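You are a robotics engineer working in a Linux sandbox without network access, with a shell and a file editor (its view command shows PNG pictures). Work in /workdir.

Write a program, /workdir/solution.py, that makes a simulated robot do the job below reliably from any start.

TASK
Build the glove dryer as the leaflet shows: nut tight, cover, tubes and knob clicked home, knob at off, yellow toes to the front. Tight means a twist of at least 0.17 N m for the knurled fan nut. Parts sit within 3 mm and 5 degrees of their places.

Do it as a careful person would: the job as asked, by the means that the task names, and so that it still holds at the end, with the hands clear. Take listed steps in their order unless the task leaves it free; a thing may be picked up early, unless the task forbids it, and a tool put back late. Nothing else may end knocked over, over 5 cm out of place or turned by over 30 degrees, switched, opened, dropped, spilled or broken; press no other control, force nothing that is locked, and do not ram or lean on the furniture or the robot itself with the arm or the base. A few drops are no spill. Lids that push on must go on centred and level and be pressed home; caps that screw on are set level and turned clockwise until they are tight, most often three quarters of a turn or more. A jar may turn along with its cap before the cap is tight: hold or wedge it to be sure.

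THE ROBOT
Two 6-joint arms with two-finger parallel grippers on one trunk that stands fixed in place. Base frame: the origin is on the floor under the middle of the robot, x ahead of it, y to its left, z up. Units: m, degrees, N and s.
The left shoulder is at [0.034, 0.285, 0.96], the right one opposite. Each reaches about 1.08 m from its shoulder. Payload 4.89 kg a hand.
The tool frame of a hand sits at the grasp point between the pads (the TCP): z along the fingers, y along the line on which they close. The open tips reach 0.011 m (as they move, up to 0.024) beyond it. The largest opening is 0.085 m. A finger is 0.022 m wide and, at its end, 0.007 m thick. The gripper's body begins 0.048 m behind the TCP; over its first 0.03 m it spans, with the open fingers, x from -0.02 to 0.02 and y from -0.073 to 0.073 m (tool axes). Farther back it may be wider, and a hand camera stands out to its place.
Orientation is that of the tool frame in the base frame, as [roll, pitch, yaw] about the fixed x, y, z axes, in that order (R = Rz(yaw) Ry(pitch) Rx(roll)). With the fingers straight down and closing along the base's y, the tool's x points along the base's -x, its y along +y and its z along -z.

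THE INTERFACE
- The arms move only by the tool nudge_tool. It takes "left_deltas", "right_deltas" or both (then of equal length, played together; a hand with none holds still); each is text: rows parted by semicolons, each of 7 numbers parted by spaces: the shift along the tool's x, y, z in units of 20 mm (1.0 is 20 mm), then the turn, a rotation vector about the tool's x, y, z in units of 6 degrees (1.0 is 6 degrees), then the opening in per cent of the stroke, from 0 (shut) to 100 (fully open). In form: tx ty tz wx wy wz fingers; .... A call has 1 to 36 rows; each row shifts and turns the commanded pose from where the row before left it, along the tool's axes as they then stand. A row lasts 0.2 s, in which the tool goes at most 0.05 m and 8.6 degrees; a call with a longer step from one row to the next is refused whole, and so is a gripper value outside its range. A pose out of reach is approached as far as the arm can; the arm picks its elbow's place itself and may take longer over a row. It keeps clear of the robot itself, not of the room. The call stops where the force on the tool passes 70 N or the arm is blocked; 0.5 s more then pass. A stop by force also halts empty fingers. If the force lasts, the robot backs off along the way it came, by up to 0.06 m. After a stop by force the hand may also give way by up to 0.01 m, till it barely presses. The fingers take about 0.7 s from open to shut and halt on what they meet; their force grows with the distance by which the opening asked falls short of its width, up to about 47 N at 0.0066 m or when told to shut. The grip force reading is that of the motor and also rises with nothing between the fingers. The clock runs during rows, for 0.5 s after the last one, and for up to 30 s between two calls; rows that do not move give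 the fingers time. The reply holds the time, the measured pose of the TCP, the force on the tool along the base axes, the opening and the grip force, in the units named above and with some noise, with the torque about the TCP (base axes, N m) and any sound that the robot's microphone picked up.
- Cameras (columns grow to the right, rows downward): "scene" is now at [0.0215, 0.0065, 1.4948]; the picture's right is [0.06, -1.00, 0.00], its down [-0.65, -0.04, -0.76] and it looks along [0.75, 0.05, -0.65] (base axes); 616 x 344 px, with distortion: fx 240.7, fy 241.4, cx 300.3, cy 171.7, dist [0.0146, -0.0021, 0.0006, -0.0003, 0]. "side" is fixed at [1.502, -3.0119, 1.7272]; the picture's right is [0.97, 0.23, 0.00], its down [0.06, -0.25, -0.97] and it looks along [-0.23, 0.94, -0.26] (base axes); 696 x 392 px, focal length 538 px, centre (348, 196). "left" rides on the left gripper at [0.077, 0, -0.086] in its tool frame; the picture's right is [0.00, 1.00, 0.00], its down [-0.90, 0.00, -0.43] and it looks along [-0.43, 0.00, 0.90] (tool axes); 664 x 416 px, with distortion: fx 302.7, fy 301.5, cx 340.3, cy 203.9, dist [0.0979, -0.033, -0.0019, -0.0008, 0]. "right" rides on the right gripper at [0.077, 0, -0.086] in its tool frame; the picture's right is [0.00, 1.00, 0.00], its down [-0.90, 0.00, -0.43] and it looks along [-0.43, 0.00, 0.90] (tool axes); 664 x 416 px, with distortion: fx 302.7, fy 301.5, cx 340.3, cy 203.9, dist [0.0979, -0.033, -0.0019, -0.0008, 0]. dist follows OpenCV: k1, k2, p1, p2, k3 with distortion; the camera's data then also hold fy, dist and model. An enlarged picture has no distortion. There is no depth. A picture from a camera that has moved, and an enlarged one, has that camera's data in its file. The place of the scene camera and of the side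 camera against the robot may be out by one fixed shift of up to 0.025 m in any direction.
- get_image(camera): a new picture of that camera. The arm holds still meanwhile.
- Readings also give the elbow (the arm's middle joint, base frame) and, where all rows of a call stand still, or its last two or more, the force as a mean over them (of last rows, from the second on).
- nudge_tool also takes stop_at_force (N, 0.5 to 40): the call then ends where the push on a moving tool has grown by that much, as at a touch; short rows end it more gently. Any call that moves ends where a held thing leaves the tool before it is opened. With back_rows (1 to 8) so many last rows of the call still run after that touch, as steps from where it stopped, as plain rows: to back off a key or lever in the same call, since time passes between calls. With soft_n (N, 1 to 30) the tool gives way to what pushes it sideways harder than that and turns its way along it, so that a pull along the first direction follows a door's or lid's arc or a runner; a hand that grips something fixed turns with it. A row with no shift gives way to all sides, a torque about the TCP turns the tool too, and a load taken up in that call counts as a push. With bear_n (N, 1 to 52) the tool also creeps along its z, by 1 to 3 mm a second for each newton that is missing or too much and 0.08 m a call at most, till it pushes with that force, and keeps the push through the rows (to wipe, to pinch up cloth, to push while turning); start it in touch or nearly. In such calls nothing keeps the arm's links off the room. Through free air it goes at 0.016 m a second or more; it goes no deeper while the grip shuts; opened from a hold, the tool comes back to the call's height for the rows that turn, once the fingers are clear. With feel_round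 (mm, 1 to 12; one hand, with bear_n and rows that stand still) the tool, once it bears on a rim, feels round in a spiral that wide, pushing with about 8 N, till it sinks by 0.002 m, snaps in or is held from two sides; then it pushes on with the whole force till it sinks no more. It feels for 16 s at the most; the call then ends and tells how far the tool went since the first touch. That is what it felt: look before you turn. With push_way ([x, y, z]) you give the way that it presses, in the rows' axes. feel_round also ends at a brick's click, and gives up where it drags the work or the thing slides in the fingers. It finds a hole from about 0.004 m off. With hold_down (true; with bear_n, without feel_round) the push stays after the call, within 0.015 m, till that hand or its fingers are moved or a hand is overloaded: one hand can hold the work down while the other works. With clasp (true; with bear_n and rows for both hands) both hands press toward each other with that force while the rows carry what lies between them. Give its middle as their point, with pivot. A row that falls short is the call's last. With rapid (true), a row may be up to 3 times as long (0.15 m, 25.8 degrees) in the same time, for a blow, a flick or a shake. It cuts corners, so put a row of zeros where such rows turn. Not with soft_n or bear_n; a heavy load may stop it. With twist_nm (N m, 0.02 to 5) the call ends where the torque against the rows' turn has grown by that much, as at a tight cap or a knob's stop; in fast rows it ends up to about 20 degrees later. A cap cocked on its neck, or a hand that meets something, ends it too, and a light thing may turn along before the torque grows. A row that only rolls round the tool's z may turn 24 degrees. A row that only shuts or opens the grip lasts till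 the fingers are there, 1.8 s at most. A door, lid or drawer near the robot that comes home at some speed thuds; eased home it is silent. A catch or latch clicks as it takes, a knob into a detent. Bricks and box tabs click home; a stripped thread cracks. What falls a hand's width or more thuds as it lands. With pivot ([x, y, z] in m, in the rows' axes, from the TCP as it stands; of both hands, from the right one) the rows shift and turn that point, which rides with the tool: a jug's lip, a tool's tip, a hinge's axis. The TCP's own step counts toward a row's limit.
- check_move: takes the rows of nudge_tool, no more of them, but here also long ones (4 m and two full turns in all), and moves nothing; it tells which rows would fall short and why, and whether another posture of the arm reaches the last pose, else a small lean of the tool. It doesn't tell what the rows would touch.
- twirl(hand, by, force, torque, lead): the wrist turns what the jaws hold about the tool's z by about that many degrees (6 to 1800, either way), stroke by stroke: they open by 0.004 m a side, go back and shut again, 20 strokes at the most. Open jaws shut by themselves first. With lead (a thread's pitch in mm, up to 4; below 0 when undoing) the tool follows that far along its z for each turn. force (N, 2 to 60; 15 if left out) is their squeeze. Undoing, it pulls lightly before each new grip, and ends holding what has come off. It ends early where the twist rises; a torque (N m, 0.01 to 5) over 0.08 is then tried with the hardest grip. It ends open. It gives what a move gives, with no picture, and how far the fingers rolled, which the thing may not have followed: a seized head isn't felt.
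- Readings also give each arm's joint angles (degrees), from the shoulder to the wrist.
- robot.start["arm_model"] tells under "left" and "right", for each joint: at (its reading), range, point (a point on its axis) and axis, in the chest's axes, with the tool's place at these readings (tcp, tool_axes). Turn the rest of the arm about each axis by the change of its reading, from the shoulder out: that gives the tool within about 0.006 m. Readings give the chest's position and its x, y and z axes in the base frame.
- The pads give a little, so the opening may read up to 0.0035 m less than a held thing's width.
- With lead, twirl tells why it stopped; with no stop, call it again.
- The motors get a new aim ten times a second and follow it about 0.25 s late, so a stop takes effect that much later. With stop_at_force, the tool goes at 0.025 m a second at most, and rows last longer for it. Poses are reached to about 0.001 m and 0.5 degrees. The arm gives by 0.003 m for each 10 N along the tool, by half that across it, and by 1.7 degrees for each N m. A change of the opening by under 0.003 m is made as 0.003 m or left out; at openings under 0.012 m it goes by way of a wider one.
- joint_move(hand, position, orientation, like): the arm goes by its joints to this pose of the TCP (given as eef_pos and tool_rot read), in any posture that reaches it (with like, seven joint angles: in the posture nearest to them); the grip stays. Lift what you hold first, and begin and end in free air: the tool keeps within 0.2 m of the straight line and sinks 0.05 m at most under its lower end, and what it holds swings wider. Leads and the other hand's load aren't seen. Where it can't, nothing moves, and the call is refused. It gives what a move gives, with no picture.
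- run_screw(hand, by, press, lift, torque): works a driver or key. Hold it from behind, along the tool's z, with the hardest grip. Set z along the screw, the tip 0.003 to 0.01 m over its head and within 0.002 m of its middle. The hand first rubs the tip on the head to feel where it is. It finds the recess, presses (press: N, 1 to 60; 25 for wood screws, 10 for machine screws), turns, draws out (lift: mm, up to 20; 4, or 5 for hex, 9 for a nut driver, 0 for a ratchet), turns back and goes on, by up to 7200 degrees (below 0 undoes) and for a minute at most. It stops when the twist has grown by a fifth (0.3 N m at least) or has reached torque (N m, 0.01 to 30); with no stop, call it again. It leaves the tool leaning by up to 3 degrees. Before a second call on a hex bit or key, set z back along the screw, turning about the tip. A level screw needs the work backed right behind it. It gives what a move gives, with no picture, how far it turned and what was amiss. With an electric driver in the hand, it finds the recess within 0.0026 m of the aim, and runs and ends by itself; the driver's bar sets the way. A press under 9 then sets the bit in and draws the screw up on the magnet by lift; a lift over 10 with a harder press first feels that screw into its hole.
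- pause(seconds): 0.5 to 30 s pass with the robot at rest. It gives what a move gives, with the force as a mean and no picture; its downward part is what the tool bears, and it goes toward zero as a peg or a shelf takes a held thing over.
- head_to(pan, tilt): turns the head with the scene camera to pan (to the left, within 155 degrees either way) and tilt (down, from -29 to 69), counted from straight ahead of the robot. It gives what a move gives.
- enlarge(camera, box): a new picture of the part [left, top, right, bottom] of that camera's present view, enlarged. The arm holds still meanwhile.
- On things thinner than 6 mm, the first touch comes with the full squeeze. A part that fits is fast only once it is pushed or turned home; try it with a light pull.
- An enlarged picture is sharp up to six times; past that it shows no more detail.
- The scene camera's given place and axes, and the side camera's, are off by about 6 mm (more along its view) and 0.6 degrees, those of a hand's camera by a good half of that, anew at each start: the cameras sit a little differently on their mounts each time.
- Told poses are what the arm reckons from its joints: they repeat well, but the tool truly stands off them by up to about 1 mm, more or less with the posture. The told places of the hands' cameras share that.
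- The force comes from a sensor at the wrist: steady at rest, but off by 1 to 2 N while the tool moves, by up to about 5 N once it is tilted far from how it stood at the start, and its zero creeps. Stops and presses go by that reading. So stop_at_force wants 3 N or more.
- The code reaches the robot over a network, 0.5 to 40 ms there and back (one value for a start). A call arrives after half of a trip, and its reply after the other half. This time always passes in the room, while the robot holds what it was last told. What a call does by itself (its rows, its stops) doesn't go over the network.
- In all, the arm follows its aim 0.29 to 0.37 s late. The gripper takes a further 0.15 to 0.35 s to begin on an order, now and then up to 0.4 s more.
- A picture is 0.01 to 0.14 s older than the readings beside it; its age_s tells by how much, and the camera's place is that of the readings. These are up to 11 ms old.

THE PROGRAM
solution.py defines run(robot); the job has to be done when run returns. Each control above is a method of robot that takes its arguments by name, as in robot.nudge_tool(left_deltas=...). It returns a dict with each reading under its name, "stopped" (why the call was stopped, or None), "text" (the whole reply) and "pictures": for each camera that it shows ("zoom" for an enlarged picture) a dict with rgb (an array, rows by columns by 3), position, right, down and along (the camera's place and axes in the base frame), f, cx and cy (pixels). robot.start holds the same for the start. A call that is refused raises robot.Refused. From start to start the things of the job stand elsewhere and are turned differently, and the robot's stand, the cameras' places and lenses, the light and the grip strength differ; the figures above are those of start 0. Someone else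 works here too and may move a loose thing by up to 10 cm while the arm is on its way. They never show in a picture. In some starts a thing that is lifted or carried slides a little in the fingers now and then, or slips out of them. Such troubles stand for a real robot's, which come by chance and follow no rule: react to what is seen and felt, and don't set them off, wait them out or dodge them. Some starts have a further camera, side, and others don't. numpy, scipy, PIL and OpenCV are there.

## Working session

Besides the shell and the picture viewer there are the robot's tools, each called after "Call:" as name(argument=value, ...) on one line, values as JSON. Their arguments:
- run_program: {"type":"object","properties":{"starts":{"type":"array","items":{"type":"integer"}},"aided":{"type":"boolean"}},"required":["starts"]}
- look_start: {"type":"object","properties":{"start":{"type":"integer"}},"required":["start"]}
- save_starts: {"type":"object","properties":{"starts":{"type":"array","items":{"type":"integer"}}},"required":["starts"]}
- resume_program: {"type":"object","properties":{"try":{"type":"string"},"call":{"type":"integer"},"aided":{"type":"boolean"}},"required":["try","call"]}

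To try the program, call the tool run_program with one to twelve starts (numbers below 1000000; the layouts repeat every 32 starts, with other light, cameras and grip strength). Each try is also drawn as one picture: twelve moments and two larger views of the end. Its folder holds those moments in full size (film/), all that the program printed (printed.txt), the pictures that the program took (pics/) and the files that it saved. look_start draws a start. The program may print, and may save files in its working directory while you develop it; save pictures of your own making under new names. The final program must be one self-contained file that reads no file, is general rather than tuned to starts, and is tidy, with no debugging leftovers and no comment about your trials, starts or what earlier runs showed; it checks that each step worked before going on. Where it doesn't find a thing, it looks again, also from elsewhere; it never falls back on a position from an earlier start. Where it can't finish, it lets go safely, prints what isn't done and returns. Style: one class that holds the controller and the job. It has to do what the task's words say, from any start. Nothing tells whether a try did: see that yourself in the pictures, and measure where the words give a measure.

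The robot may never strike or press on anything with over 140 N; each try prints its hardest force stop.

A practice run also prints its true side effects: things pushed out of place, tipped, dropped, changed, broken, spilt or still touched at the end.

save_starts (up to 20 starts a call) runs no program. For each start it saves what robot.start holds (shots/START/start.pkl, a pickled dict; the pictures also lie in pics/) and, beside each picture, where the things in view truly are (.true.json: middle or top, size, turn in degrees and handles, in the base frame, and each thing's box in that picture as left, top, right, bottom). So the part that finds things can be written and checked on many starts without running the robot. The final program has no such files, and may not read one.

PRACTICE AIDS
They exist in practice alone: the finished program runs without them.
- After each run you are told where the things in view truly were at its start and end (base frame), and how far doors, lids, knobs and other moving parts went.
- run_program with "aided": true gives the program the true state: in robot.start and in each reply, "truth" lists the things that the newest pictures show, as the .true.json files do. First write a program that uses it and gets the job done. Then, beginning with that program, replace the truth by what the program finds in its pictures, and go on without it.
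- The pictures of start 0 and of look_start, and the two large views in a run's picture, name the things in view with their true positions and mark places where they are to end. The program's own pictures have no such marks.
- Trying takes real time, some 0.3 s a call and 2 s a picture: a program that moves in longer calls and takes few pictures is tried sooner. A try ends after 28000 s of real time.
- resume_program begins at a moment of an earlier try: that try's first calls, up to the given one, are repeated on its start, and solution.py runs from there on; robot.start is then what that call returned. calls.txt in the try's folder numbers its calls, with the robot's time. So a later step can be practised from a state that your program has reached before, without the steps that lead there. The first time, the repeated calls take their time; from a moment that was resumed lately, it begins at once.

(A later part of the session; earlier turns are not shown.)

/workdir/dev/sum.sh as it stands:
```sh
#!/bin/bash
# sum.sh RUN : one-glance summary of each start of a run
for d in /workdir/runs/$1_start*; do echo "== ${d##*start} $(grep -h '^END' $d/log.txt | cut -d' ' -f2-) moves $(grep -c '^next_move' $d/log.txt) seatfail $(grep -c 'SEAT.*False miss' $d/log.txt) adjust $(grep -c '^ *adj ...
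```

Call:
run_program(starts=[180,184,185,188,190,168,169,177,187,171], aided=true)

```text
start 180: the program ran to its end; ended at 1038 s after 554 calls; force stops 0; side effects: none; picture: runs/019_start180/film.png
truly, at the start (base frame, m): glove dryer base middle [0.871, -0.089, 0.787], turned -94.0 degrees; fan middle [0.819, 0.257, 0.749], turned -93.0 degrees; air filter middle [0.778, 0.353, 0.759], turned 96.0 degrees; scent cartridge middle [0.68, -0.076, 0.76], turned -150.0 degrees; seal collar middle [0.689, 0.419, 0.746], turned 18.0 degrees; boot nozzle middle [0.743, 0.519, 0.77], turned -119.0 degrees; seal collar middle [0.97, 0.512, 0.746], turned -128.0 degrees; boot nozzle middle [0.841, -0.345, 0.77], turned 69.0 degrees; seal collar middle [1.057, 0.257, 0.746], turned -2.0 degrees; glove nozzle middle [0.912, 0.125, 0.781], turned 13.0 degrees; seal collar middle [0.688, 0.306, 0.746], turned -77.0 degrees; glove nozzle middle [0.713, -0.3, 0.781], turned -134.0 degrees; knurled fan nut middle [0.756, 0.159, 0.745], turned 82.0 degrees; fan cover middle [0.681, -0.197, 0.77], turned -179.0 degrees; timer knob middle [0.807, 0.134, 0.748], turned -72.0 degrees; long air tube middle [1.001, 0.335, 0.81], turned 166.0 degrees
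truly, at the end (base frame, m): glove dryer base middle [0.87, -0.089, 0.787], turned -94.0 degrees; fan middle [0.871, -0.09, 0.814], turned 24.0 degrees; air filter middle [0.87, -0.089, 0.82], turned 92.0 degrees; scent cartridge middle [0.944, -0.094, 0.821], turned -93.0 degrees; seal collar middle [0.931, 0.002, 0.807], turned 135.0 degrees; boot nozzle middle [0.918, 0.003, 0.963], turned -94.0 degrees; seal collar middle [0.811, -0.196, 0.807], turned 156.0 degrees; boot nozzle middle [0.904, -0.187, 0.963], turned -94.0 degrees; seal collar middle [0.825, 0.024, 0.807], turned -141.0 degrees; glove nozzle middle [0.827, 0.023, 0.915], turned -94.0 degrees; seal collar middle [0.919, -0.187, 0.807], turned -142.0 degrees; glove nozzle middle [0.811, -0.196, 0.915], turned -94.0 degrees; knurled fan nut middle [0.87, -0.089, 0.828], turned 38.0 degrees; fan cover middle [0.87, -0.089, 0.832], turned 178.0 degrees; timer knob middle [0.802, -0.085, 0.809], turned -95.0 degrees; long air tube middle [0.932, 0.002, 0.883], turned 147.0 degrees
t=794 trying again, as the short tube slipped out of the fingers
t=1031 the glove dryer is built

start 184: the program ran to its end; ended at 1088 s after 573 calls; force stops 0; side effects: none; picture: runs/019_start184/film.png
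truly, at the start (base frame, m): glove dryer base middle [0.895, -0.157, 0.787], turned -87.0 degrees; fan middle [1.025, 0.156, 0.749], turned -22.0 degrees; air filter middle [0.847, 0.288, 0.759], turned -61.0 degrees; scent cartridge middle [0.727, -0.167, 0.76], turned -175.0 degrees; seal collar middle [0.673, 0.274, 0.746], turned -28.0 degrees; boot nozzle middle [0.814, 0.379, 0.77], turned 109.0 degrees; seal collar middle [0.695, 0.392, 0.746], turned 152.0 degrees; boot nozzle middle [0.828, -0.42, 0.77], turned -172.0 degrees; seal collar middle [0.713, 0.054, 0.746], turned -149.0 degrees; glove nozzle middle [0.81, 0.146, 0.781], turned 72.0 degrees; seal collar middle [0.704, 0.165, 0.746], turned 14.0 degrees; glove nozzle middle [0.738, -0.452, 0.781], turned -131.0 degrees; knurled fan nut middle [0.834, 0.062, 0.745], turned 163.0 degrees; fan cover middle [0.695, -0.249, 0.77], turned -73.0 degrees; timer knob middle [0.731, -0.089, 0.748], turned -47.0 degrees; long air tube middle [1.0, 0.264, 0.758], turned -32.0 degrees
truly, at the end (base frame, m): glove dryer base middle [0.894, -0.158, 0.787], turned -87.0 degrees; fan middle [0.894, -0.158, 0.814], turned -33.0 degrees; air filter middle [0.894, -0.157, 0.82], turned -132.0 degrees; scent cartridge middle [0.967, -0.153, 0.821], turned -87.0 degrees; seal collar middle [0.847, -0.27, 0.807], turned -72.0 degrees; boot nozzle middle [0.939, -0.25, 0.963], turned -88.0 degrees; seal collar middle [0.836, -0.05, 0.807], turned 109.0 degrees; boot nozzle middle [0.929, -0.061, 0.963], turned -87.0 degrees; seal collar middle [0.945, -0.06, 0.807], turned 64.0 degrees; glove nozzle middle [0.848, -0.269, 0.915], turned -88.0 degrees; seal collar middle [0.954, -0.249, 0.807], turned -12.0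 degrees; glove nozzle middle [0.837, -0.051, 0.915], turned -89.0 degrees; knurled fan nut middle [0.894, -0.158, 0.828], turned -87.0 degrees; fan cover middle [0.894, -0.158, 0.832], turned -72.0 degrees; timer knob middle [0.826, -0.161, 0.809], turned -87.0 degrees; long air tube middle [0.954, -0.25, 0.883], turned 168.0 degrees
t=1079 the glove dryer is built

start 185: the program ran to its end; ended at 1217 s after 753 calls; force stops 0; side effects: none; picture: runs/019_start185/film.png
truly, at the start (base frame, m): glove dryer base middle [0.918, -0.185, 0.787], turned -85.0 degrees; fan middle [0.745, 0.279, 0.749], turned 154.0 degrees; air filter middle [0.681, 0.442, 0.759], turned 87.0 degrees; scent cartridge middle [0.646, -0.164, 0.76], turned -134.0 degrees; seal collar middle [0.629, 0.348, 0.746], turned -71.0 degrees; boot nozzle middle [0.982, 0.382, 0.77], turned 27.0 degrees; seal collar middle [0.819, 0.373, 0.746], turned 1.0 degrees; boot nozzle middle [0.844, -0.439, 0.77], turned -16.0 degrees; seal collar middle [0.755, 0.176, 0.746], turned 26.0 degrees; glove nozzle middle [0.817, 0.287, 0.781], turned -97.0 degrees; seal collar middle [0.824, 0.067, 0.746], turned 178.0 degrees; glove nozzle middle [0.682, -0.404, 0.781], turned 175.0 degrees; knurled fan nut middle [0.676, -0.019, 0.745], turned 105.0 degrees; fan cover middle [0.725, -0.264, 0.77], turned -124.0 degrees; timer knob middle [0.723, -0.148, 0.748], turned -22.0 degrees; long air tube middle [1.024, 0.227, 0.81], turned 159.0 degrees
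truly, at the end (base frame, m): glove dryer base middle [0.918, -0.185, 0.787], turned -85.0 degrees; fan middle [0.918, -0.185, 0.814], turned 114.0 degrees; air filter middle [0.918, -0.186, 0.82], turned 2.0 degrees; scent cartridge middle [0.991, -0.179, 0.821], turned -85.0 degrees; seal collar middle [0.965, -0.086, 0.807], turned -97.0 degrees; boot nozzle middle [0.966, -0.276, 0.963], turned -86.0 degrees; seal collar middle [0.876, -0.299, 0.807], turned -86.0 degrees; boot nozzle middle [0.95, -0.087, 0.963], turned -85.0 degrees; seal collar middle [0.981, -0.275, 0.807], turned 0.0 degrees; glove nozzle middle [0.856, -0.08, 0.915], turned -85.0 degrees; seal collar middle [0.857, -0.08, 0.807], turned 154.0 degrees; glove nozzle middle [0.876, -0.299, 0.915], turned 95.0 degrees; knurled fan nut middle [0.918, -0.185, 0.828], turned 70.0 degrees; fan cover middle [0.918, -0.185, 0.832], turned -118.0 degrees; timer knob middle [0.85, -0.191, 0.809], turned -85.0 degrees; long air tube middle [0.981, -0.275, 0.883], turned 135.0 degrees
t=384 trying again, as the cover slipped out of the fingers
t=674 trying again, as the collar slipped out of the fingers
t=1209 the glove dryer is built

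start 188: the program ran to its end; ended at 1504 s after 429 calls; force stops 0; side effects: none; picture: runs/019_start188/film.png
truly, at the start (base frame, m): glove dryer base middle [0.856, -0.193, 0.787], turned -93.0 degrees; fan middle [0.857, 0.005, 0.749], turned -171.0 degrees; air filter middle [0.75, 0.42, 0.759], turned -84.0 degrees; scent cartridge middle [0.796, 0.036, 0.76], turned 90.0 degrees; seal collar middle [0.873, 0.333, 0.746], turned -125.0 degrees; boot nozzle middle [0.68, 0.174, 0.77], turned -124.0 degrees; seal collar middle [1.096, 0.328, 0.746], turned -158.0 degrees; boot nozzle middle [0.671, -0.473, 0.77], turned -83.0 degrees; seal collar middle [0.778, 0.234, 0.746], turned -41.0 degrees; glove nozzle middle [0.785, 0.324, 0.781], turned 100.0 degrees; seal collar middle [0.943, 0.167, 0.746], turned -50.0 degrees; glove nozzle middle [0.693, -0.391, 0.781], turned -87.0 degrees; knurled fan nut middle [0.798, 0.086, 0.745], turned -176.0 degrees; fan cover middle [0.679, -0.294, 0.77], turned 119.0 degrees; timer knob middle [0.703, -0.043, 0.748], turned -51.0 degrees; long air tube middle [1.003, 0.295, 0.81], turned 177.0 degrees
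truly, at the end (base frame, m): glove dryer base middle [0.857, -0.194, 0.787], turned -93.0 degrees; fan middle [0.856, -0.194, 0.814], turned 46.0 degrees; air filter middle [0.75, 0.42, 0.759], turned -84.0 degrees; scent cartridge middle [0.796, 0.036, 0.76], turned 90.0 degrees; seal collar middle [0.873, 0.333, 0.746], turned -125.0 degrees; boot nozzle middle [0.68, 0.174, 0.77], turned -124.0 degrees; seal collar middle [1.096, 0.328, 0.746], turned -158.0 degrees; boot nozzle middle [0.671, -0.473, 0.77], turned -83.0 degrees; seal collar middle [0.778, 0.234, 0.746], turned -41.0 degrees; glove nozzle middle [0.785, 0.324, 0.781], turned 100.0 degrees; seal collar middle [0.943, 0.167, 0.746], turned -50.0 degrees; glove nozzle middle [0.693, -0.391, 0.781], turned -87.0 degrees; knurled fan nut middle [0.857, -0.194, 0.829], turned -134.0 degrees; fan cover middle [0.679, -0.294, 0.77], turned 119.0 degrees; timer knob middle [0.703, -0.043, 0.748], turned -51.0 degrees; long air tube middle [1.003, 0.295, 0.81], turned 177.0 degrees
t=127 trying again, as the fan nut is not where it was seen
t=242 trying again, as the fan nut is not where it was seen
t=637 trying again, as the robot refuses: 1996 is not a number from -1800 to 1800
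t=639 trying again, as the fan nut slipped out of the fingers
t=1102 trying again, as the robot refuses: 2680 is not a number from -1800 to 1800
t=1104 trying again, as the fan nut slipped out of the fingers
t=1498 trying again, as the robot refuses: 2248 is not a number from -1800 to 1800
t=1500 trying again, as the fan nut slipped out of the fingers
t=1500 stopped, as too many tries have failed; not done: fan nut, filter, cover, knob, cartridge, collar, collar, collar, collar, short tube, short tube, long tube, long tube, glove nozzle, glove nozzle, boot nozzle, boot nozzle

start 190: the program ran to its end; ended at 1137 s after 618 calls; force stops 0; side effects: none; picture: runs/019_start190/film.png
truly, at the start (base frame, m): glove dryer base middle [0.908, -0.161, 0.787], turned -81.0 degrees; fan middle [0.655, 0.166, 0.749], turned -87.0 degrees; air filter middle [0.787, 0.386, 0.759], turned -100.0 degrees; scent cartridge middle [0.708, -0.156, 0.76], turned 175.0 degrees; seal collar middle [0.695, 0.421, 0.746], turned 167.0 degrees; boot nozzle middle [0.763, 0.279, 0.77], turned 28.0 degrees; seal collar middle [0.78, 0.175, 0.746], turned -90.0 degrees; boot nozzle middle [0.743, -0.46, 0.77], turned -94.0 degrees; seal collar middle [0.651, 0.058, 0.746], turned 92.0 degrees; glove nozzle middle [0.878, 0.384, 0.781], turned 58.0 degrees; seal collar middle [0.829, 0.071, 0.746], turned 2.0 degrees; glove nozzle middle [0.696, -0.377, 0.781], turned 175.0 degrees; knurled fan nut middle [0.722, 0.051, 0.745], turned -171.0 degrees; fan cover middle [0.684, -0.226, 0.77], turned 171.0 degrees; timer knob middle [0.677, -0.093, 0.748], turned -85.0 degrees; long air tube middle [0.969, 0.335, 0.758], turned 23.0 degrees
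truly, at the end (base frame, m): glove dryer base middle [0.908, -0.161, 0.787], turned -81.0 degrees; fan middle [0.908, -0.161, 0.814], turned -106.0 degrees; air filter middle [0.907, -0.16, 0.82], turned -106.0 degrees; scent cartridge middle [0.979, -0.149, 0.821], turned 99.0 degrees; seal collar middle [0.839, -0.06, 0.807], turned 131.0 degrees; boot nozzle middle [0.961, -0.248, 0.963], turned -81.0 degrees; seal collar middle [0.873, -0.277, 0.807], turned -97.0 degrees; boot nozzle middle [0.931, -0.061, 0.963], turned -81.0 degrees; seal collar middle [0.947, -0.058, 0.807], turned -64.0 degrees; glove nozzle middle [0.839, -0.06, 0.915], turned -78.0 degrees; seal collar middle [0.976, -0.245, 0.807], turned -15.0 degrees; glove nozzle middle [0.874, -0.276, 0.915], turned 98.0 degrees; knurled fan nut middle [0.908, -0.161, 0.828], turned 169.0 degrees; fan cover middle [0.908, -0.161, 0.832], turned 180.0 degrees; timer knob middle [0.84, -0.171, 0.809], turned -81.0 degrees; long air tube middle [0.977, -0.246, 0.883], turned -142.0 degrees
t=658 trying again, as the long tube slipped out of the fingers
t=937 trying again, as the boot nozzle slipped out of the fingers
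t=1137 the glove dryer is built

start 168: the program ran to its end; ended at 1123 s after 593 calls; force stops 0; side effects: none; picture: runs/019_start168/film.png
truly, at the start (base frame, m): glove dryer base middle [0.866, -0.182, 0.787], turned 92.0 degrees; fan middle [0.783, 0.207, 0.749], turned -2.0 degrees; air filter middle [0.704, 0.414, 0.759], turned -141.0 degrees; scent cartridge middle [0.669, -0.015, 0.76], turned -43.0 degrees; seal collar middle [0.692, 0.331, 0.746], turned 1.0 degrees; boot nozzle middle [0.8, 0.386, 0.77], turned -81.0 degrees; seal collar middle [0.8, 0.084, 0.746], turned 91.0 degrees; boot nozzle middle [0.695, -0.179, 0.77], turned 4.0 degrees; seal collar middle [0.657, 0.239, 0.746], turned -39.0 degrees; glove nozzle middle [0.996, 0.154, 0.781], turned -99.0 degrees; seal collar middle [0.855, 0.287, 0.746], turned -96.0 degrees; glove nozzle middle [0.9, -0.429, 0.781], turned -132.0 degrees; knurled fan nut middle [0.728, -0.003, 0.745], turned -180.0 degrees; fan cover middle [0.68, -0.318, 0.77], turned -70.0 degrees; timer knob middle [0.671, -0.078, 0.748], turned -24.0 degrees; long air tube middle [0.957, 0.367, 0.758], turned -173.0 degrees
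truly, at the end (base frame, m): glove dryer base middle [0.866, -0.182, 0.787], turned 92.0 degrees; fan middle [0.865, -0.182, 0.814], turned -31.0 degrees; air filter middle [0.866, -0.182, 0.82], turned -96.0 degrees; scent cartridge middle [0.794, -0.184, 0.821], turned -88.0 degrees; seal collar middle [0.813, -0.279, 0.807], turned -28.0 degrees; boot nozzle middle [0.828, -0.278, 0.963], turned 92.0 degrees; seal collar middle [0.916, -0.07, 0.807], turned 78.0 degrees; boot nozzle middle [0.823, -0.089, 0.963], turned 91.0 degrees; seal collar middle [0.808, -0.089, 0.807], turned -75.0 degrees; glove nozzle middle [0.921, -0.291, 0.915], turned 91.0 degrees; seal collar middle [0.922, -0.291, 0.807], turned -125.0 degrees; glove nozzle middle [0.915, -0.071, 0.915], turned -89.0 degrees; knurled fan nut middle [0.866, -0.182, 0.828], turned 172.0 degrees; fan cover middle [0.866, -0.182, 0.832], turned -69.0 degrees; timer knob middle [0.934, -0.18, 0.809], turned 92.0 degrees; long air tube middle [0.814, -0.279, 0.883], turned 152.0 degrees
t=299 trying again, as the filter is not where it was seen
t=1114 the glove dryer is built

start 169: the program ran to its end; ended at 1058 s after 548 calls; force stops 0; side effects: none; picture: runs/019_start169/film.png
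truly, at the start (base frame, m): glove dryer base middle [0.861, -0.204, 0.787], turned 89.0 degrees; fan middle [0.709, 0.206, 0.749], turned -34.0 degrees; air filter middle [0.838, 0.412, 0.759], turned 20.0 degrees; scent cartridge middle [0.836, 0.003, 0.76], turned 173.0 degrees; seal collar middle [0.705, 0.407, 0.746], turned 22.0 degrees; boot nozzle middle [0.848, 0.302, 0.77], turned 139.0 degrees; seal collar middle [0.744, 0.013, 0.746], turned 96.0 degrees; boot nozzle middle [0.807, -0.427, 0.77], turned 98.0 degrees; seal collar middle [0.744, 0.288, 0.746], turned -78.0 degrees; glove nozzle middle [0.986, 0.174, 0.781], turned 55.0 degrees; seal collar middle [0.692, 0.113, 0.746], turned -25.0 degrees; glove nozzle middle [0.678, -0.475, 0.781], turned -127.0 degrees; knurled fan nut middle [0.773, 0.11, 0.745], turned -112.0 degrees; fan cover middle [0.693, -0.247, 0.77], turned 173.0 degrees; timer knob middle [0.675, -0.103, 0.748], turned -48.0 degrees; long air tube middle [0.971, 0.281, 0.81], turned 165.0 degrees
truly, at the end (base frame, m): glove dryer base middle [0.859, -0.202, 0.787], turned 89.0 degrees; fan middle [0.858, -0.202, 0.814], turned -68.0 degrees; air filter middle [0.859, -0.202, 0.82], turned -11.0 degrees; scent cartridge middle [0.787, -0.201, 0.821], turned 88.0 degrees; seal collar middle [0.909, -0.313, 0.807], turned -40.0 degrees; boot nozzle middle [0.817, -0.296, 0.963], turned 90.0 degrees; seal collar middle [0.806, -0.106, 0.807], turned 37.0 degrees; boot nozzle middle [0.821, -0.107, 0.963], turned 89.0 degrees; seal collar middle [0.802, -0.296, 0.807], turned -92.0 degrees; glove nozzle middle [0.909, -0.313, 0.915], turned -94.0 degrees; seal collar middle [0.913, -0.094, 0.807], turned -40.0 degrees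; glove nozzle middle [0.914, -0.094, 0.915], turned -91.0 degrees; knurled fan nut middle [0.859, -0.202, 0.828], turned -152.0 degrees; fan cover middle [0.859, -0.202, 0.832], turned 172.0 degrees; timer knob middle [0.927, -0.204, 0.809], turned 87.0 degrees; long air tube middle [0.802, -0.296, 0.883], turned 119.0 degrees
t=1058 the glove dryer is built

start 177: the program ran to its end; ended at 1110 s after 593 calls; force stops 0; side effects: none; picture: runs/019_start177/film.png
truly, at the start (base frame, m): glove dryer base middle [0.883, -0.185, 0.787], turned -93.0 degrees; fan middle [0.717, 0.202, 0.749], turned -5.0 degrees; air filter middle [0.875, 0.195, 0.759], turned 60.0 degrees; scent cartridge middle [0.652, -0.018, 0.76], turned -52.0 degrees; seal collar middle [0.724, 0.435, 0.746], turned 123.0 degrees; boot nozzle middle [0.822, 0.386, 0.77], turned 127.0 degrees; seal collar middle [0.67, 0.132, 0.746], turned 3.0 degrees; boot nozzle middle [0.785, -0.433, 0.77], turned -132.0 degrees; seal collar middle [0.654, 0.327, 0.746], turned -143.0 degrees; glove nozzle middle [1.035, 0.065, 0.781], turned 24.0 degrees; seal collar middle [0.824, 0.295, 0.746], turned -145.0 degrees; glove nozzle middle [0.677, -0.404, 0.781], turned 112.0 degrees; knurled fan nut middle [0.725, -0.033, 0.745], turned -100.0 degrees; fan cover middle [0.702, -0.196, 0.77], turned -49.0 degrees; timer knob middle [0.686, -0.108, 0.748], turned -75.0 degrees; long air tube middle [0.966, 0.336, 0.758], turned -147.0 degrees
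truly, at the end (base frame, m): glove dryer base middle [0.882, -0.185, 0.787], turned -93.0 degrees; fan middle [0.882, -0.185, 0.814], turned -67.0 degrees; air filter middle [0.882, -0.186, 0.82], turned 32.0 degrees; scent cartridge middle [0.956, -0.188, 0.821], turned -93.0 degrees; seal collar middle [0.836, -0.073, 0.807], turned 88.0 degrees; boot nozzle middle [0.917, -0.282, 0.963], turned -93.0 degrees; seal collar middle [0.942, -0.093, 0.807], turned 1.0 degrees; boot nozzle middle [0.927, -0.093, 0.963], turned -93.0 degrees; seal collar middle [0.933, -0.282, 0.807], turned 163.0 degrees; glove nozzle middle [0.826, -0.293, 0.915], turned 89.0 degrees; seal collar middle [0.826, -0.292, 0.807], turned -44.0 degrees; glove nozzle middle [0.836, -0.073, 0.915], turned -93.0 degrees; knurled fan nut middle [0.882, -0.185, 0.828], turned -111.0 degrees; fan cover middle [0.882, -0.185, 0.832], turned -52.0 degrees; timer knob middle [0.815, -0.182, 0.809], turned -92.0 degrees; long air tube middle [0.933, -0.283, 0.883], turned -170.0 degrees
t=558 trying again, as the collar slipped out of the fingers
t=1102 the glove dryer is built

start 187: the program ran to its end; ended at 995 s after 531 calls; force stops 0; side effects: none; picture: runs/019_start187/film.png
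truly, at the start (base frame, m): glove dryer base middle [0.897, -0.085, 0.787], turned -102.0 degrees; fan middle [0.737, 0.302, 0.749], turned -2.0 degrees; air filter middle [0.791, 0.412, 0.759], turned 95.0 degrees; scent cartridge middle [0.709, -0.055, 0.76], turned -98.0 degrees; seal collar middle [0.817, 0.531, 0.746], turned -75.0 degrees; boot nozzle middle [1.048, 0.462, 0.77], turned 155.0 degrees; seal collar middle [0.841, 0.225, 0.746], turned 8.0 degrees; boot nozzle middle [1.093, -0.349, 0.77], turned -90.0 degrees; seal collar middle [0.74, 0.153, 0.746], turned 54.0 degrees; glove nozzle middle [0.993, 0.303, 0.781], turned 134.0 degrees; seal collar middle [0.664, 0.142, 0.746], turned -9.0 degrees; glove nozzle middle [0.759, -0.34, 0.781], turned -124.0 degrees; knurled fan nut middle [0.648, 0.081, 0.745], turned 164.0 degrees; fan cover middle [0.688, -0.155, 0.77], turned 141.0 degrees; timer knob middle [0.66, 0.03, 0.748], turned -42.0 degrees; long air tube middle [0.923, 0.428, 0.758], turned -150.0 degrees
truly, at the end (base frame, m): glove dryer base middle [0.897, -0.085, 0.787], turned -103.0 degrees; fan middle [0.897, -0.084, 0.814], turned -29.0 degrees; air filter middle [0.896, -0.084, 0.82], turned 52.0 degrees; scent cartridge middle [0.967, -0.101, 0.821], turned -103.0 degrees; seal collar middle [0.822, -0.181, 0.807], turned -149.0 degrees; boot nozzle middle [0.914, -0.185, 0.963], turned -103.0 degrees; seal collar middle [0.87, 0.034, 0.807], turned -4.0 degrees; boot nozzle middle [0.956, 0.0, 0.963], turned -103.0 degrees; seal collar middle [0.93, -0.189, 0.807], turned 10.0 degrees; glove nozzle middle [0.87, 0.034, 0.915], turned 80.0 degrees; seal collar middle [0.971, -0.004, 0.807], turned 143.0 degrees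; glove nozzle middle [0.822, -0.181, 0.915], turned -102.0 degrees; knurled fan nut middle [0.897, -0.085, 0.828], turned 125.0 degrees; fan cover middle [0.897, -0.085, 0.832], turned 144.0 degrees; timer knob middle [0.83, -0.07, 0.809], turned -102.0 degrees; long air tube middle [0.93, -0.19, 0.883], turned 138.0 degrees
t=473 trying again, as the collar slipped out of the fingers
t=987 the glove dryer is built

start 171: the program ran to its end; ended at 257 s after 206 calls; force stops 0; side effects: none; picture: runs/019_start171/film.png
truly, at the start (base frame, m): glove dryer base middle [0.854, -0.208, 0.787], turned -91.0 degrees; fan middle [1.002, -0.086, 0.749], turned 23.0 degrees; air filter middle [0.873, 0.296, 0.759], turned -17.0 degrees; scent cartridge middle [0.873, 0.01, 0.76], turned 62.0 degrees; seal collar middle [0.673, 0.189, 0.746], turned -177.0 degrees; boot nozzle middle [0.696, 0.445, 0.77], turned -134.0 degrees; seal collar middle [1.077, 0.407, 0.746], turned 159.0 degrees; boot nozzle middle [0.839, -0.408, 0.77], turned -83.0 degrees; seal collar middle [0.749, 0.344, 0.746], turned -44.0 degrees; glove nozzle middle [0.803, 0.103, 0.781], turned 43.0 degrees; seal collar middle [0.679, 0.087, 0.746], turned 173.0 degrees; glove nozzle middle [0.714, -0.446, 0.781], turned -109.0 degrees; knurled fan nut middle [0.748, 0.017, 0.745], turned -28.0 degrees; fan cover middle [0.681, -0.257, 0.77], turned -171.0 degrees; timer knob middle [0.705, -0.09, 0.748], turned -48.0 degrees; long air tube middle [0.976, 0.221, 0.758], turned -166.0 degrees
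truly, at the end (base frame, m): glove dryer base middle [0.854, -0.208, 0.787], turned -91.0 degrees; fan middle [1.002, -0.086, 0.749], turned 23.0 degrees; air filter middle [0.873, 0.296, 0.759], turned -17.0 degrees; scent cartridge middle [0.873, 0.01, 0.76], turned 62.0 degrees; seal collar middle [0.673, 0.189, 0.746], turned -177.0 degrees; boot nozzle middle [0.696, 0.445, 0.77], turned -134.0 degrees; seal collar middle [1.077, 0.407, 0.746], turned 159.0 degrees; boot nozzle middle [0.839, -0.408, 0.77], turned -83.0 degrees; seal collar middle [0.749, 0.344, 0.746], turned -44.0 degrees; glove nozzle middle [0.803, 0.103, 0.781], turned 43.0 degrees; seal collar middle [0.679, 0.087, 0.746], turned 173.0 degrees; glove nozzle middle [0.714, -0.446, 0.781], turned -109.0 degrees; knurled fan nut middle [0.748, 0.017, 0.745], turned -28.0 degrees; fan cover middle [0.681, -0.257, 0.77], turned -171.0 degrees; timer knob middle [0.705, -0.09, 0.748], turned -48.0 degrees; long air tube middle [0.976, 0.221, 0.758], turned -166.0 degrees
t=84 trying again, as the fan lies otherwise than it seemed
t=86 trying again, as no fan can be brought to its place
t=137 trying again, as the fan lies otherwise than it seemed
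t=140 trying again, as no fan can be brought to its place
t=190 trying again, as the fan lies otherwise than it seemed
t=193 trying again, as no fan can be brought to its place
t=243 trying again, as the fan lies otherwise than it seemed
t=246 trying again, as no fan can be brought to its place
t=246 stopped, as too many tries have failed; not done: fan, fan nut, filter, cover, knob, cartridge, collar, collar, collar, collar, short tube, short tube, long tube, long tube, glove nozzle, glove nozzle, boot nozzle, boot nozzle
```

```bash
cd /workdir; dev/sum.sh 019; grep -n "PRINT\|twirl\|SEAT\|next_move\|look_at_part\| see \|  now" runs/019_start188/log.txt | cut -c1-330 | head -70
```

```text
== 168 t 1123 calls 593 views 174 cpu 71 real 1741 MB 225 moves 23 seatfail 0 adjust 1 presshome 0 feel 5 thud 0
== 169 t 1058 calls 548 views 141 cpu 59 real 1663 MB 223 moves 22 seatfail 0 adjust 1 presshome 0 feel 2 thud 0
== 171 t 257 calls 206 views 144 cpu 85 real 520 MB 222 moves 4 seatfail 0 adjust 0 presshome 0 feel 0 thud 0
== 177 t 1110 calls 593 views 174 cpu 74 real 1720 MB 223 moves 22 seatfail 0 adjust 1 presshome 1 feel 6 thud 1
== 180 t 1038 calls 554 views 169 cpu 71 real 1659 MB 224 moves 21 seatfail 0 adjust 0 presshome 0 feel 7 thud 0
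== 184 t 1088 calls 573 views 172 cpu 69 real 1768 MB 221 moves 20 seatfail 0 adjust 2 presshome 1 feel 3 thud 0
== 185 t 1217 calls 753 views 277 cpu 93 real 1857 MB 223 moves 26 seatfail 0 adjust 0 presshome 1 feel 2 thud 1
== 187 t 995 calls 531 views 167 cpu 61 real 1537 MB 221 moves 19 seatfail 0 adjust 1 presshome 0 feel 3 thud 0
== 188 t 1504 calls 429 views 223 cpu 59 real 2175 MB 223 moves 8 seatfail 3 adjust 1 presshome 0 feel 1 thud 0
== 190 t 1137 calls 618 views 205 cpu 112 real 1749 MB 221 moves 23 seatfail 0 adjust 1 presshome 0 feel 3 thud 0
58:next_move([[fan <0.0000 0.0000 0.0650 l0 h0>]]) = MOVE(fan right <0.8570 0.0049 0.7387 l0 h-90> tool<0.8570 0.0042 0.7643 l170 h90> w42 -> <0.8565 -0.1928 0.8037 l0 h12> tool<0.8572 -0.1926 0.8293 l170 h-168> cost 3.4 site) 
64:  look_at_part(right, [fan <0.8570 0.0049 0.7387 l0 h-90>])
65:    now [fan <0.8576 0.0049 0.7387 l0 h-90>] est-true [ 0.6 -0.1 -1.3] yaw 0.0
87:  SEAT fan True miss [0.9 1.9 1.5] tilt 10 fast False
114:next_move([[fan nut <0.0000 0.0000 0.0830 l0 h0>]]) = MOVE(fan nut right <0.7979 0.0858 0.7387 l0 h90> tool<0.7979 0.0858 0.7648 l180 h-90> w24 -> <0.8566 -0.1933 0.8217 l0 h13> tool<0.8566 -0.1933 0.8478 l180 h-167> cost 2.6 site) 
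121:  look_at_part(right, [fan nut <0.7979 0.0858 0.7387 l0 h90>])
122:PRINT trying again, as the fan nut is not where it was seen
158:next_move([[fan nut <0.0000 0.0000 0.0830 l0 h0>]]) = MOVE(fan nut left <0.7981 0.0870 0.7497 l180 h-60> tool<0.7920 0.0975 0.7635 l130 h-60> w24 -> <0.7105 0.0520 0.7507 l90 h0> tool<0.6967 0.0520 0.7629 l140 h180> cost 23.1 table) cpu 1.4
164:  look_at_part(left, [fan nut <0.7981 0.0870 0.7497 l180 h-60>])
165:    now [fan nut <0.7968 0.0860 0.7497 l180 h-60>] est-true [-1.2  0.  -0.8] yaw -0.0
216:next_move([[fan nut <0.0000 0.0000 0.0830 l0 h0>]]) = MOVE(fan nut left <0.7092 0.0486 0.7507 l90 h9> tool<0.7316 0.0487 0.7656 l150 h0> w24 -> <0.6840 0.1160 0.7387 l0 h-75> tool<0.6879 0.1016 0.7611 l120 h105> cost 13.2 table) cpu 1.2
223:  look_at_part(left, [fan nut <0.7092 0.0486 0.7507 l90 h9>])
224:    now [fan nut <0.7076 0.0476 0.7507 l90 h6>] est-true [-1.9 -0.3 -1.3] yaw 0.0
242:next_move([[fan nut <0.0000 0.0000 0.0830 l0 h0>]]) = MOVE(fan nut right <0.6845 0.1156 0.7387 l0 h75> tool<0.6845 0.1156 0.7648 l180 h-105> w24 -> <0.8569 -0.1931 0.8217 l0 h12> tool<0.8569 -0.1931 0.8478 l180 h-168> cost 4.0 site) 
249:  look_at_part(right, [fan nut <0.6845 0.1156 0.7387 l0 h75>])
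250:PRINT trying again, as the fan nut is not where it was seen
288:next_move([[fan nut <0.0000 0.0000 0.0830 l0 h0>]]) = MOVE(fan nut right <0.6851 0.1152 0.7387 l0 h75> tool<0.6851 0.1152 0.7648 l180 h-105> w24 -> <0.8569 -0.1932 0.8217 l0 h12> tool<0.8569 -0.1932 0.8478 l180 h-168> cost 5.4 site) 
293:  look_at_part(right, [fan nut <0.6851 0.1152 0.7387 l0 h75>])
294:    now [fan nut <0.6853 0.1165 0.7387 l0 h75>] est-true [ 0.3  0.5 -0.8] yaw 0.0
313:      #267 t355 twirl R1 <0.8570 -0.1920 0.8479 l180 h-167> w37.6/0.0 g0 F[ 0 -1  0] {'by': 900, 'force': 20, 'torque': 0.3, 'lead': 1.0} 
314:      #268 t418 twirl R1 <0.8560 -0.1920 0.8487 l179 h-168> w37.6/37.6 g0 F[-1  0  0] {'by': 900, 'force': 20, 'torque': 0.3, 'lead': 1.0} 
315:      #269 t481 twirl R1 <0.8567 -0.1927 0.8501 l179 h-169> w37.6/37.6 g0 F[0 0 0] {'by': 900, 'force': 20, 'torque': 0.3, 'lead': 1.0} 
316:      #270 t544 twirl R1 <0.8560 -0.1917 0.8519 l178 h-170> w36.8/37.6 g0 F[0 0 0] {'by': 900, 'force': 20, 'torque': 0.3, 'lead': 1.0} 
317:      #271 t553 twirl R1 <0.8557 -0.1917 0.8577 l178 h41> w23.6/36.8 g40 F[ 0  0 -1] {'by': 1420, 'force': 30, 'lead': -1.0} STOP it has come off its thread and is still held
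319:  SEAT fan nut False miss [-1.3  2.  11. ] tilt 0 fast False
333:      #279 t630 twirl R1 <0.8569 -0.1884 0.8586 l177 h-148> w0.0/0.0 g32 F[-1  0  0] {'by': 900, 'force': 20, 'torque': 0.3, 'lead': 1.0} STOP the grip shut on nothing
334:      #280 t633 twirl R1 <0.8569 -0.1884 0.8586 l177 h-148> w0.0/0.0 g32 F[0 0 0] {'by': 900, 'force': 20, 'torque': 0.3, 'lead': 1.0} STOP the jaws are shut, and hold nothing
335:      #281 t635 twirl R1 <0.8569 -0.1884 0.8586 l177 h-148> w0.0/0.0 g32 F[0 0 0] {'by': 900, 'force': 20, 'torque': 0.3, 'lead': 1.0} STOP the jaws are shut, and hold nothing
336:      #282 t637 twirl R1 <0.8569 -0.1884 0.8586 l177 h-148> w0.0/0.0 g32 F[0 0 0] {'by': 900, 'force': 20, 'torque': 0.3, 'lead': 1.0} STOP the jaws are shut, and hold nothing
337:      #283 twirl RAISED Setback('the robot refuses: 1996 is not a number from -1800 to 1800')
338:PRINT trying again, as the robot refuses: 1996 is not a number from -1800 to 1800
341:PRINT trying again, as the fan nut slipped out of the fingers
378:next_move([[fan nut <0.0000 0.0000 0.0830 l0 h0>]]) = MOVE(fan nut right <0.8573 -0.1939 0.8213 l2 h12> tool<0.8565 -0.1940 0.8474 l178 h-168> w24 -> <0.8576 -0.1941 0.8217 l0 h12> tool<0.8577 -0.1941 0.8478 l180 h-168> cost 6.7 site) 
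383:  look_at_part(right, [fan nut <0.8573 -0.1939 0.8213 l2 h12>])
384:    now [fan nut <0.8575 -0.1936 0.8217 l1 h12>] est-true [ 0.5  0.3 -1.8] yaw -0.0
402:      #339 t749 twirl R1 <0.8575 -0.1944 0.8481 l180 h-168> w37.2/0.0 g0 F[-1  0  0] {'by': 900, 'force': 20, 'torque': 0.3, 'lead': 1.0} 
403:      #340 t812 twirl R1 <0.8565 -0.1951 0.8481 l180 h-168> w36.8/37.2 g0 F[0 0 0] {'by': 900, 'force': 20, 'torque': 0.3, 'lead': 1.0} 
404:      #341 t875 twirl R1 <0.8576 -0.1948 0.8479 l179 h-169> w36.0/36.8 g0 F[-1  0  0] {'by': 900, 'force': 20, 'torque': 0.3, 'lead': 1.0} 
405:      #342 t937 twirl R1 <0.8570 -0.1934 0.8511 l179 h-169> w36.0/36.0 g0 F[0 0 0] {'by': 900, 'force': 20, 'torque': 0.3, 'lead': 1.0} 
406:      #343 t946 twirl R1 <0.8571 -0.1939 0.8567 l179 h31> w24.0/36.0 g40 F[-1  0 -1] {'by': 808, 'force': 30, 'lead': -1.0} STOP it has come off its thread and is still held
408:  SEAT fan nut False miss [-1.1  0.   9.6] tilt 0 fast False
422:      #351 t1022 twirl R1 <0.8584 -0.1938 0.8545 l177 h-168> w36.0/0.0 g0 F[0 0 0] {'by': 900, 'force': 20, 'torque': 0.3, 'lead': 1.0} 
423:      #352 t1098 twirl R1 <0.8583 -0.1942 0.8568 l177 h32> w36.0/36.0 g0 F[-1  0  0] {'by': 900, 'force': 20, 'torque': 0.3, 'lead': 1.0} 
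424:      #353 t1099 twirl R1 <0.8583 -0.1946 0.8590 l177 h32> w0.0/36.0 g32 F[-1  0  0] {'by': 900, 'force': 20, 'torque': 0.3, 'lead': 1.0} STOP the grip shut on nothing
425:      #354 t1102 twirl R1 <0.8584 -0.1947 0.8593 l177 h32> w0.0/0.0 g32 F[0 0 0] {'by': 900, 'force': 20, 'torque': 0.3, 'lead': 1.0} STOP the jaws are shut, and hold nothing
426:      #355 twirl RAISED Setback('the robot refuses: 2680 is not a number from -1800 to 1800')
427:PRINT trying again, as the robot refuses: 2680 is not a number from -1800 to 1800
430:PRINT trying again, as the fan nut slipped out of the fingers
466:next_move([[fan nut <0.0000 0.0000 0.0830 l0 h0>]]) = MOVE(fan nut right <0.8572 -0.1948 0.8214 l2 h12> tool<0.8562 -0.1948 0.8475 l178 h-168> w24 -> <0.8576 -0.1951 0.8217 l0 h12> tool<0.8576 -0.1951 0.8478 l180 h-168> cost 8.1 site) cpu 1.0
473:  look_at_part(right, [fan nut <0.8572 -0.1948 0.8214 l2 h12>])
474:    now [fan nut <0.8577 -0.1933 0.8223 l1 h12>] est-true [ 0.7  0.7 -1.2] yaw -0.0
492:      #411 t1214 twirl R1 <0.8572 -0.1947 0.8482 l180 h-168> w36.8/0.0 g0 F[0 0 0] {'by': 900, 'force': 20, 'torque': 0.3, 'lead': 1.0} 
493:      #412 t1277 twirl R1 <0.8570 -0.1945 0.8491 l180 h-168> w36.0/36.8 g0 F[0 0 0] {'by': 900, 'force': 20, 'torque': 0.3, 'lead': 1.0} 
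494:      #413 t1340 twirl R1 <0.8579 -0.1936 0.8499 l179 h-169> w36.0/36.0 g0 F[0 0 0] {'by': 900, 'force': 20, 'torque': 0.3, 'lead': 1.0} 
495:      #414 t1402 twirl R1 <0.8573 -0.1943 0.8515 l179 h-170> w36.0/36.0 g0 F[0 0 0] {'by': 900, 'force': 20, 'torque': 0.3, 'lead': 1.0} 
496:      #415 t1412 twirl R1 <0.8570 -0.1947 0.8568 l179 h41> w23.6/36.0 g40 F[ 0  0 -1] {'by': 1132, 'force': 30, 'lead': -1.0} STOP it has come off its thread and is still held
498:  SEAT fan nut False miss [-1.4 -0.2  9.8] tilt 0 fast False
512:      #423 t1491 twirl R1 <0.8593 -0.1942 0.8559 l177 h-167> w36.4/0.0 g0 F[0 0 0] {'by': 900, 'force': 20, 'torque': 0.3, 'lead': 1.0} 
513:      #424 t1494 twirl R1 <0.8588 -0.1928 0.8587 l176 h-167> w0.0/36.4 g30 F[0 0 0] {'by': 900, 'force': 20, 'torque': 0.3, 'lead': 1.0} STOP the grip shut on nothing
514:      #425 t1496 twirl R1 <0.8589 -0.1928 0.8587 l176 h-167> w0.0/0.0 g30 F[0 0 0] {'by': 900, 'force': 20, 'torque': 0.3, 'lead': 1.0} STOP the jaws are shut, and hold nothing
515:      #426 t1498 twirl R1 <0.8589 -0.1928 0.8587 l176 h-167> w0.0/0.0 g29 F[0 0 0] {'by': 900, 'force': 20, 'torque': 0.3, 'lead': 1.0} STOP the jaws are shut, and hold nothing
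516:      #427 twirl RAISED Setback('the robot refuses: 2248 is not a number from -1800 to 1800')
517:PRINT trying again, as the robot refuses: 2248 is not a number from -1800 to 1800
520:PRINT trying again, as the fan nut slipped out of the fingers
521:PRINT stopped, as too many tries have failed; not done: fan nut, filter, cover, knob, cartridge, collar, collar, collar, collar, short tube, short tube, long tube, long tube, glove nozzle, glove nozzle, boot nozzle, boot nozzle
```

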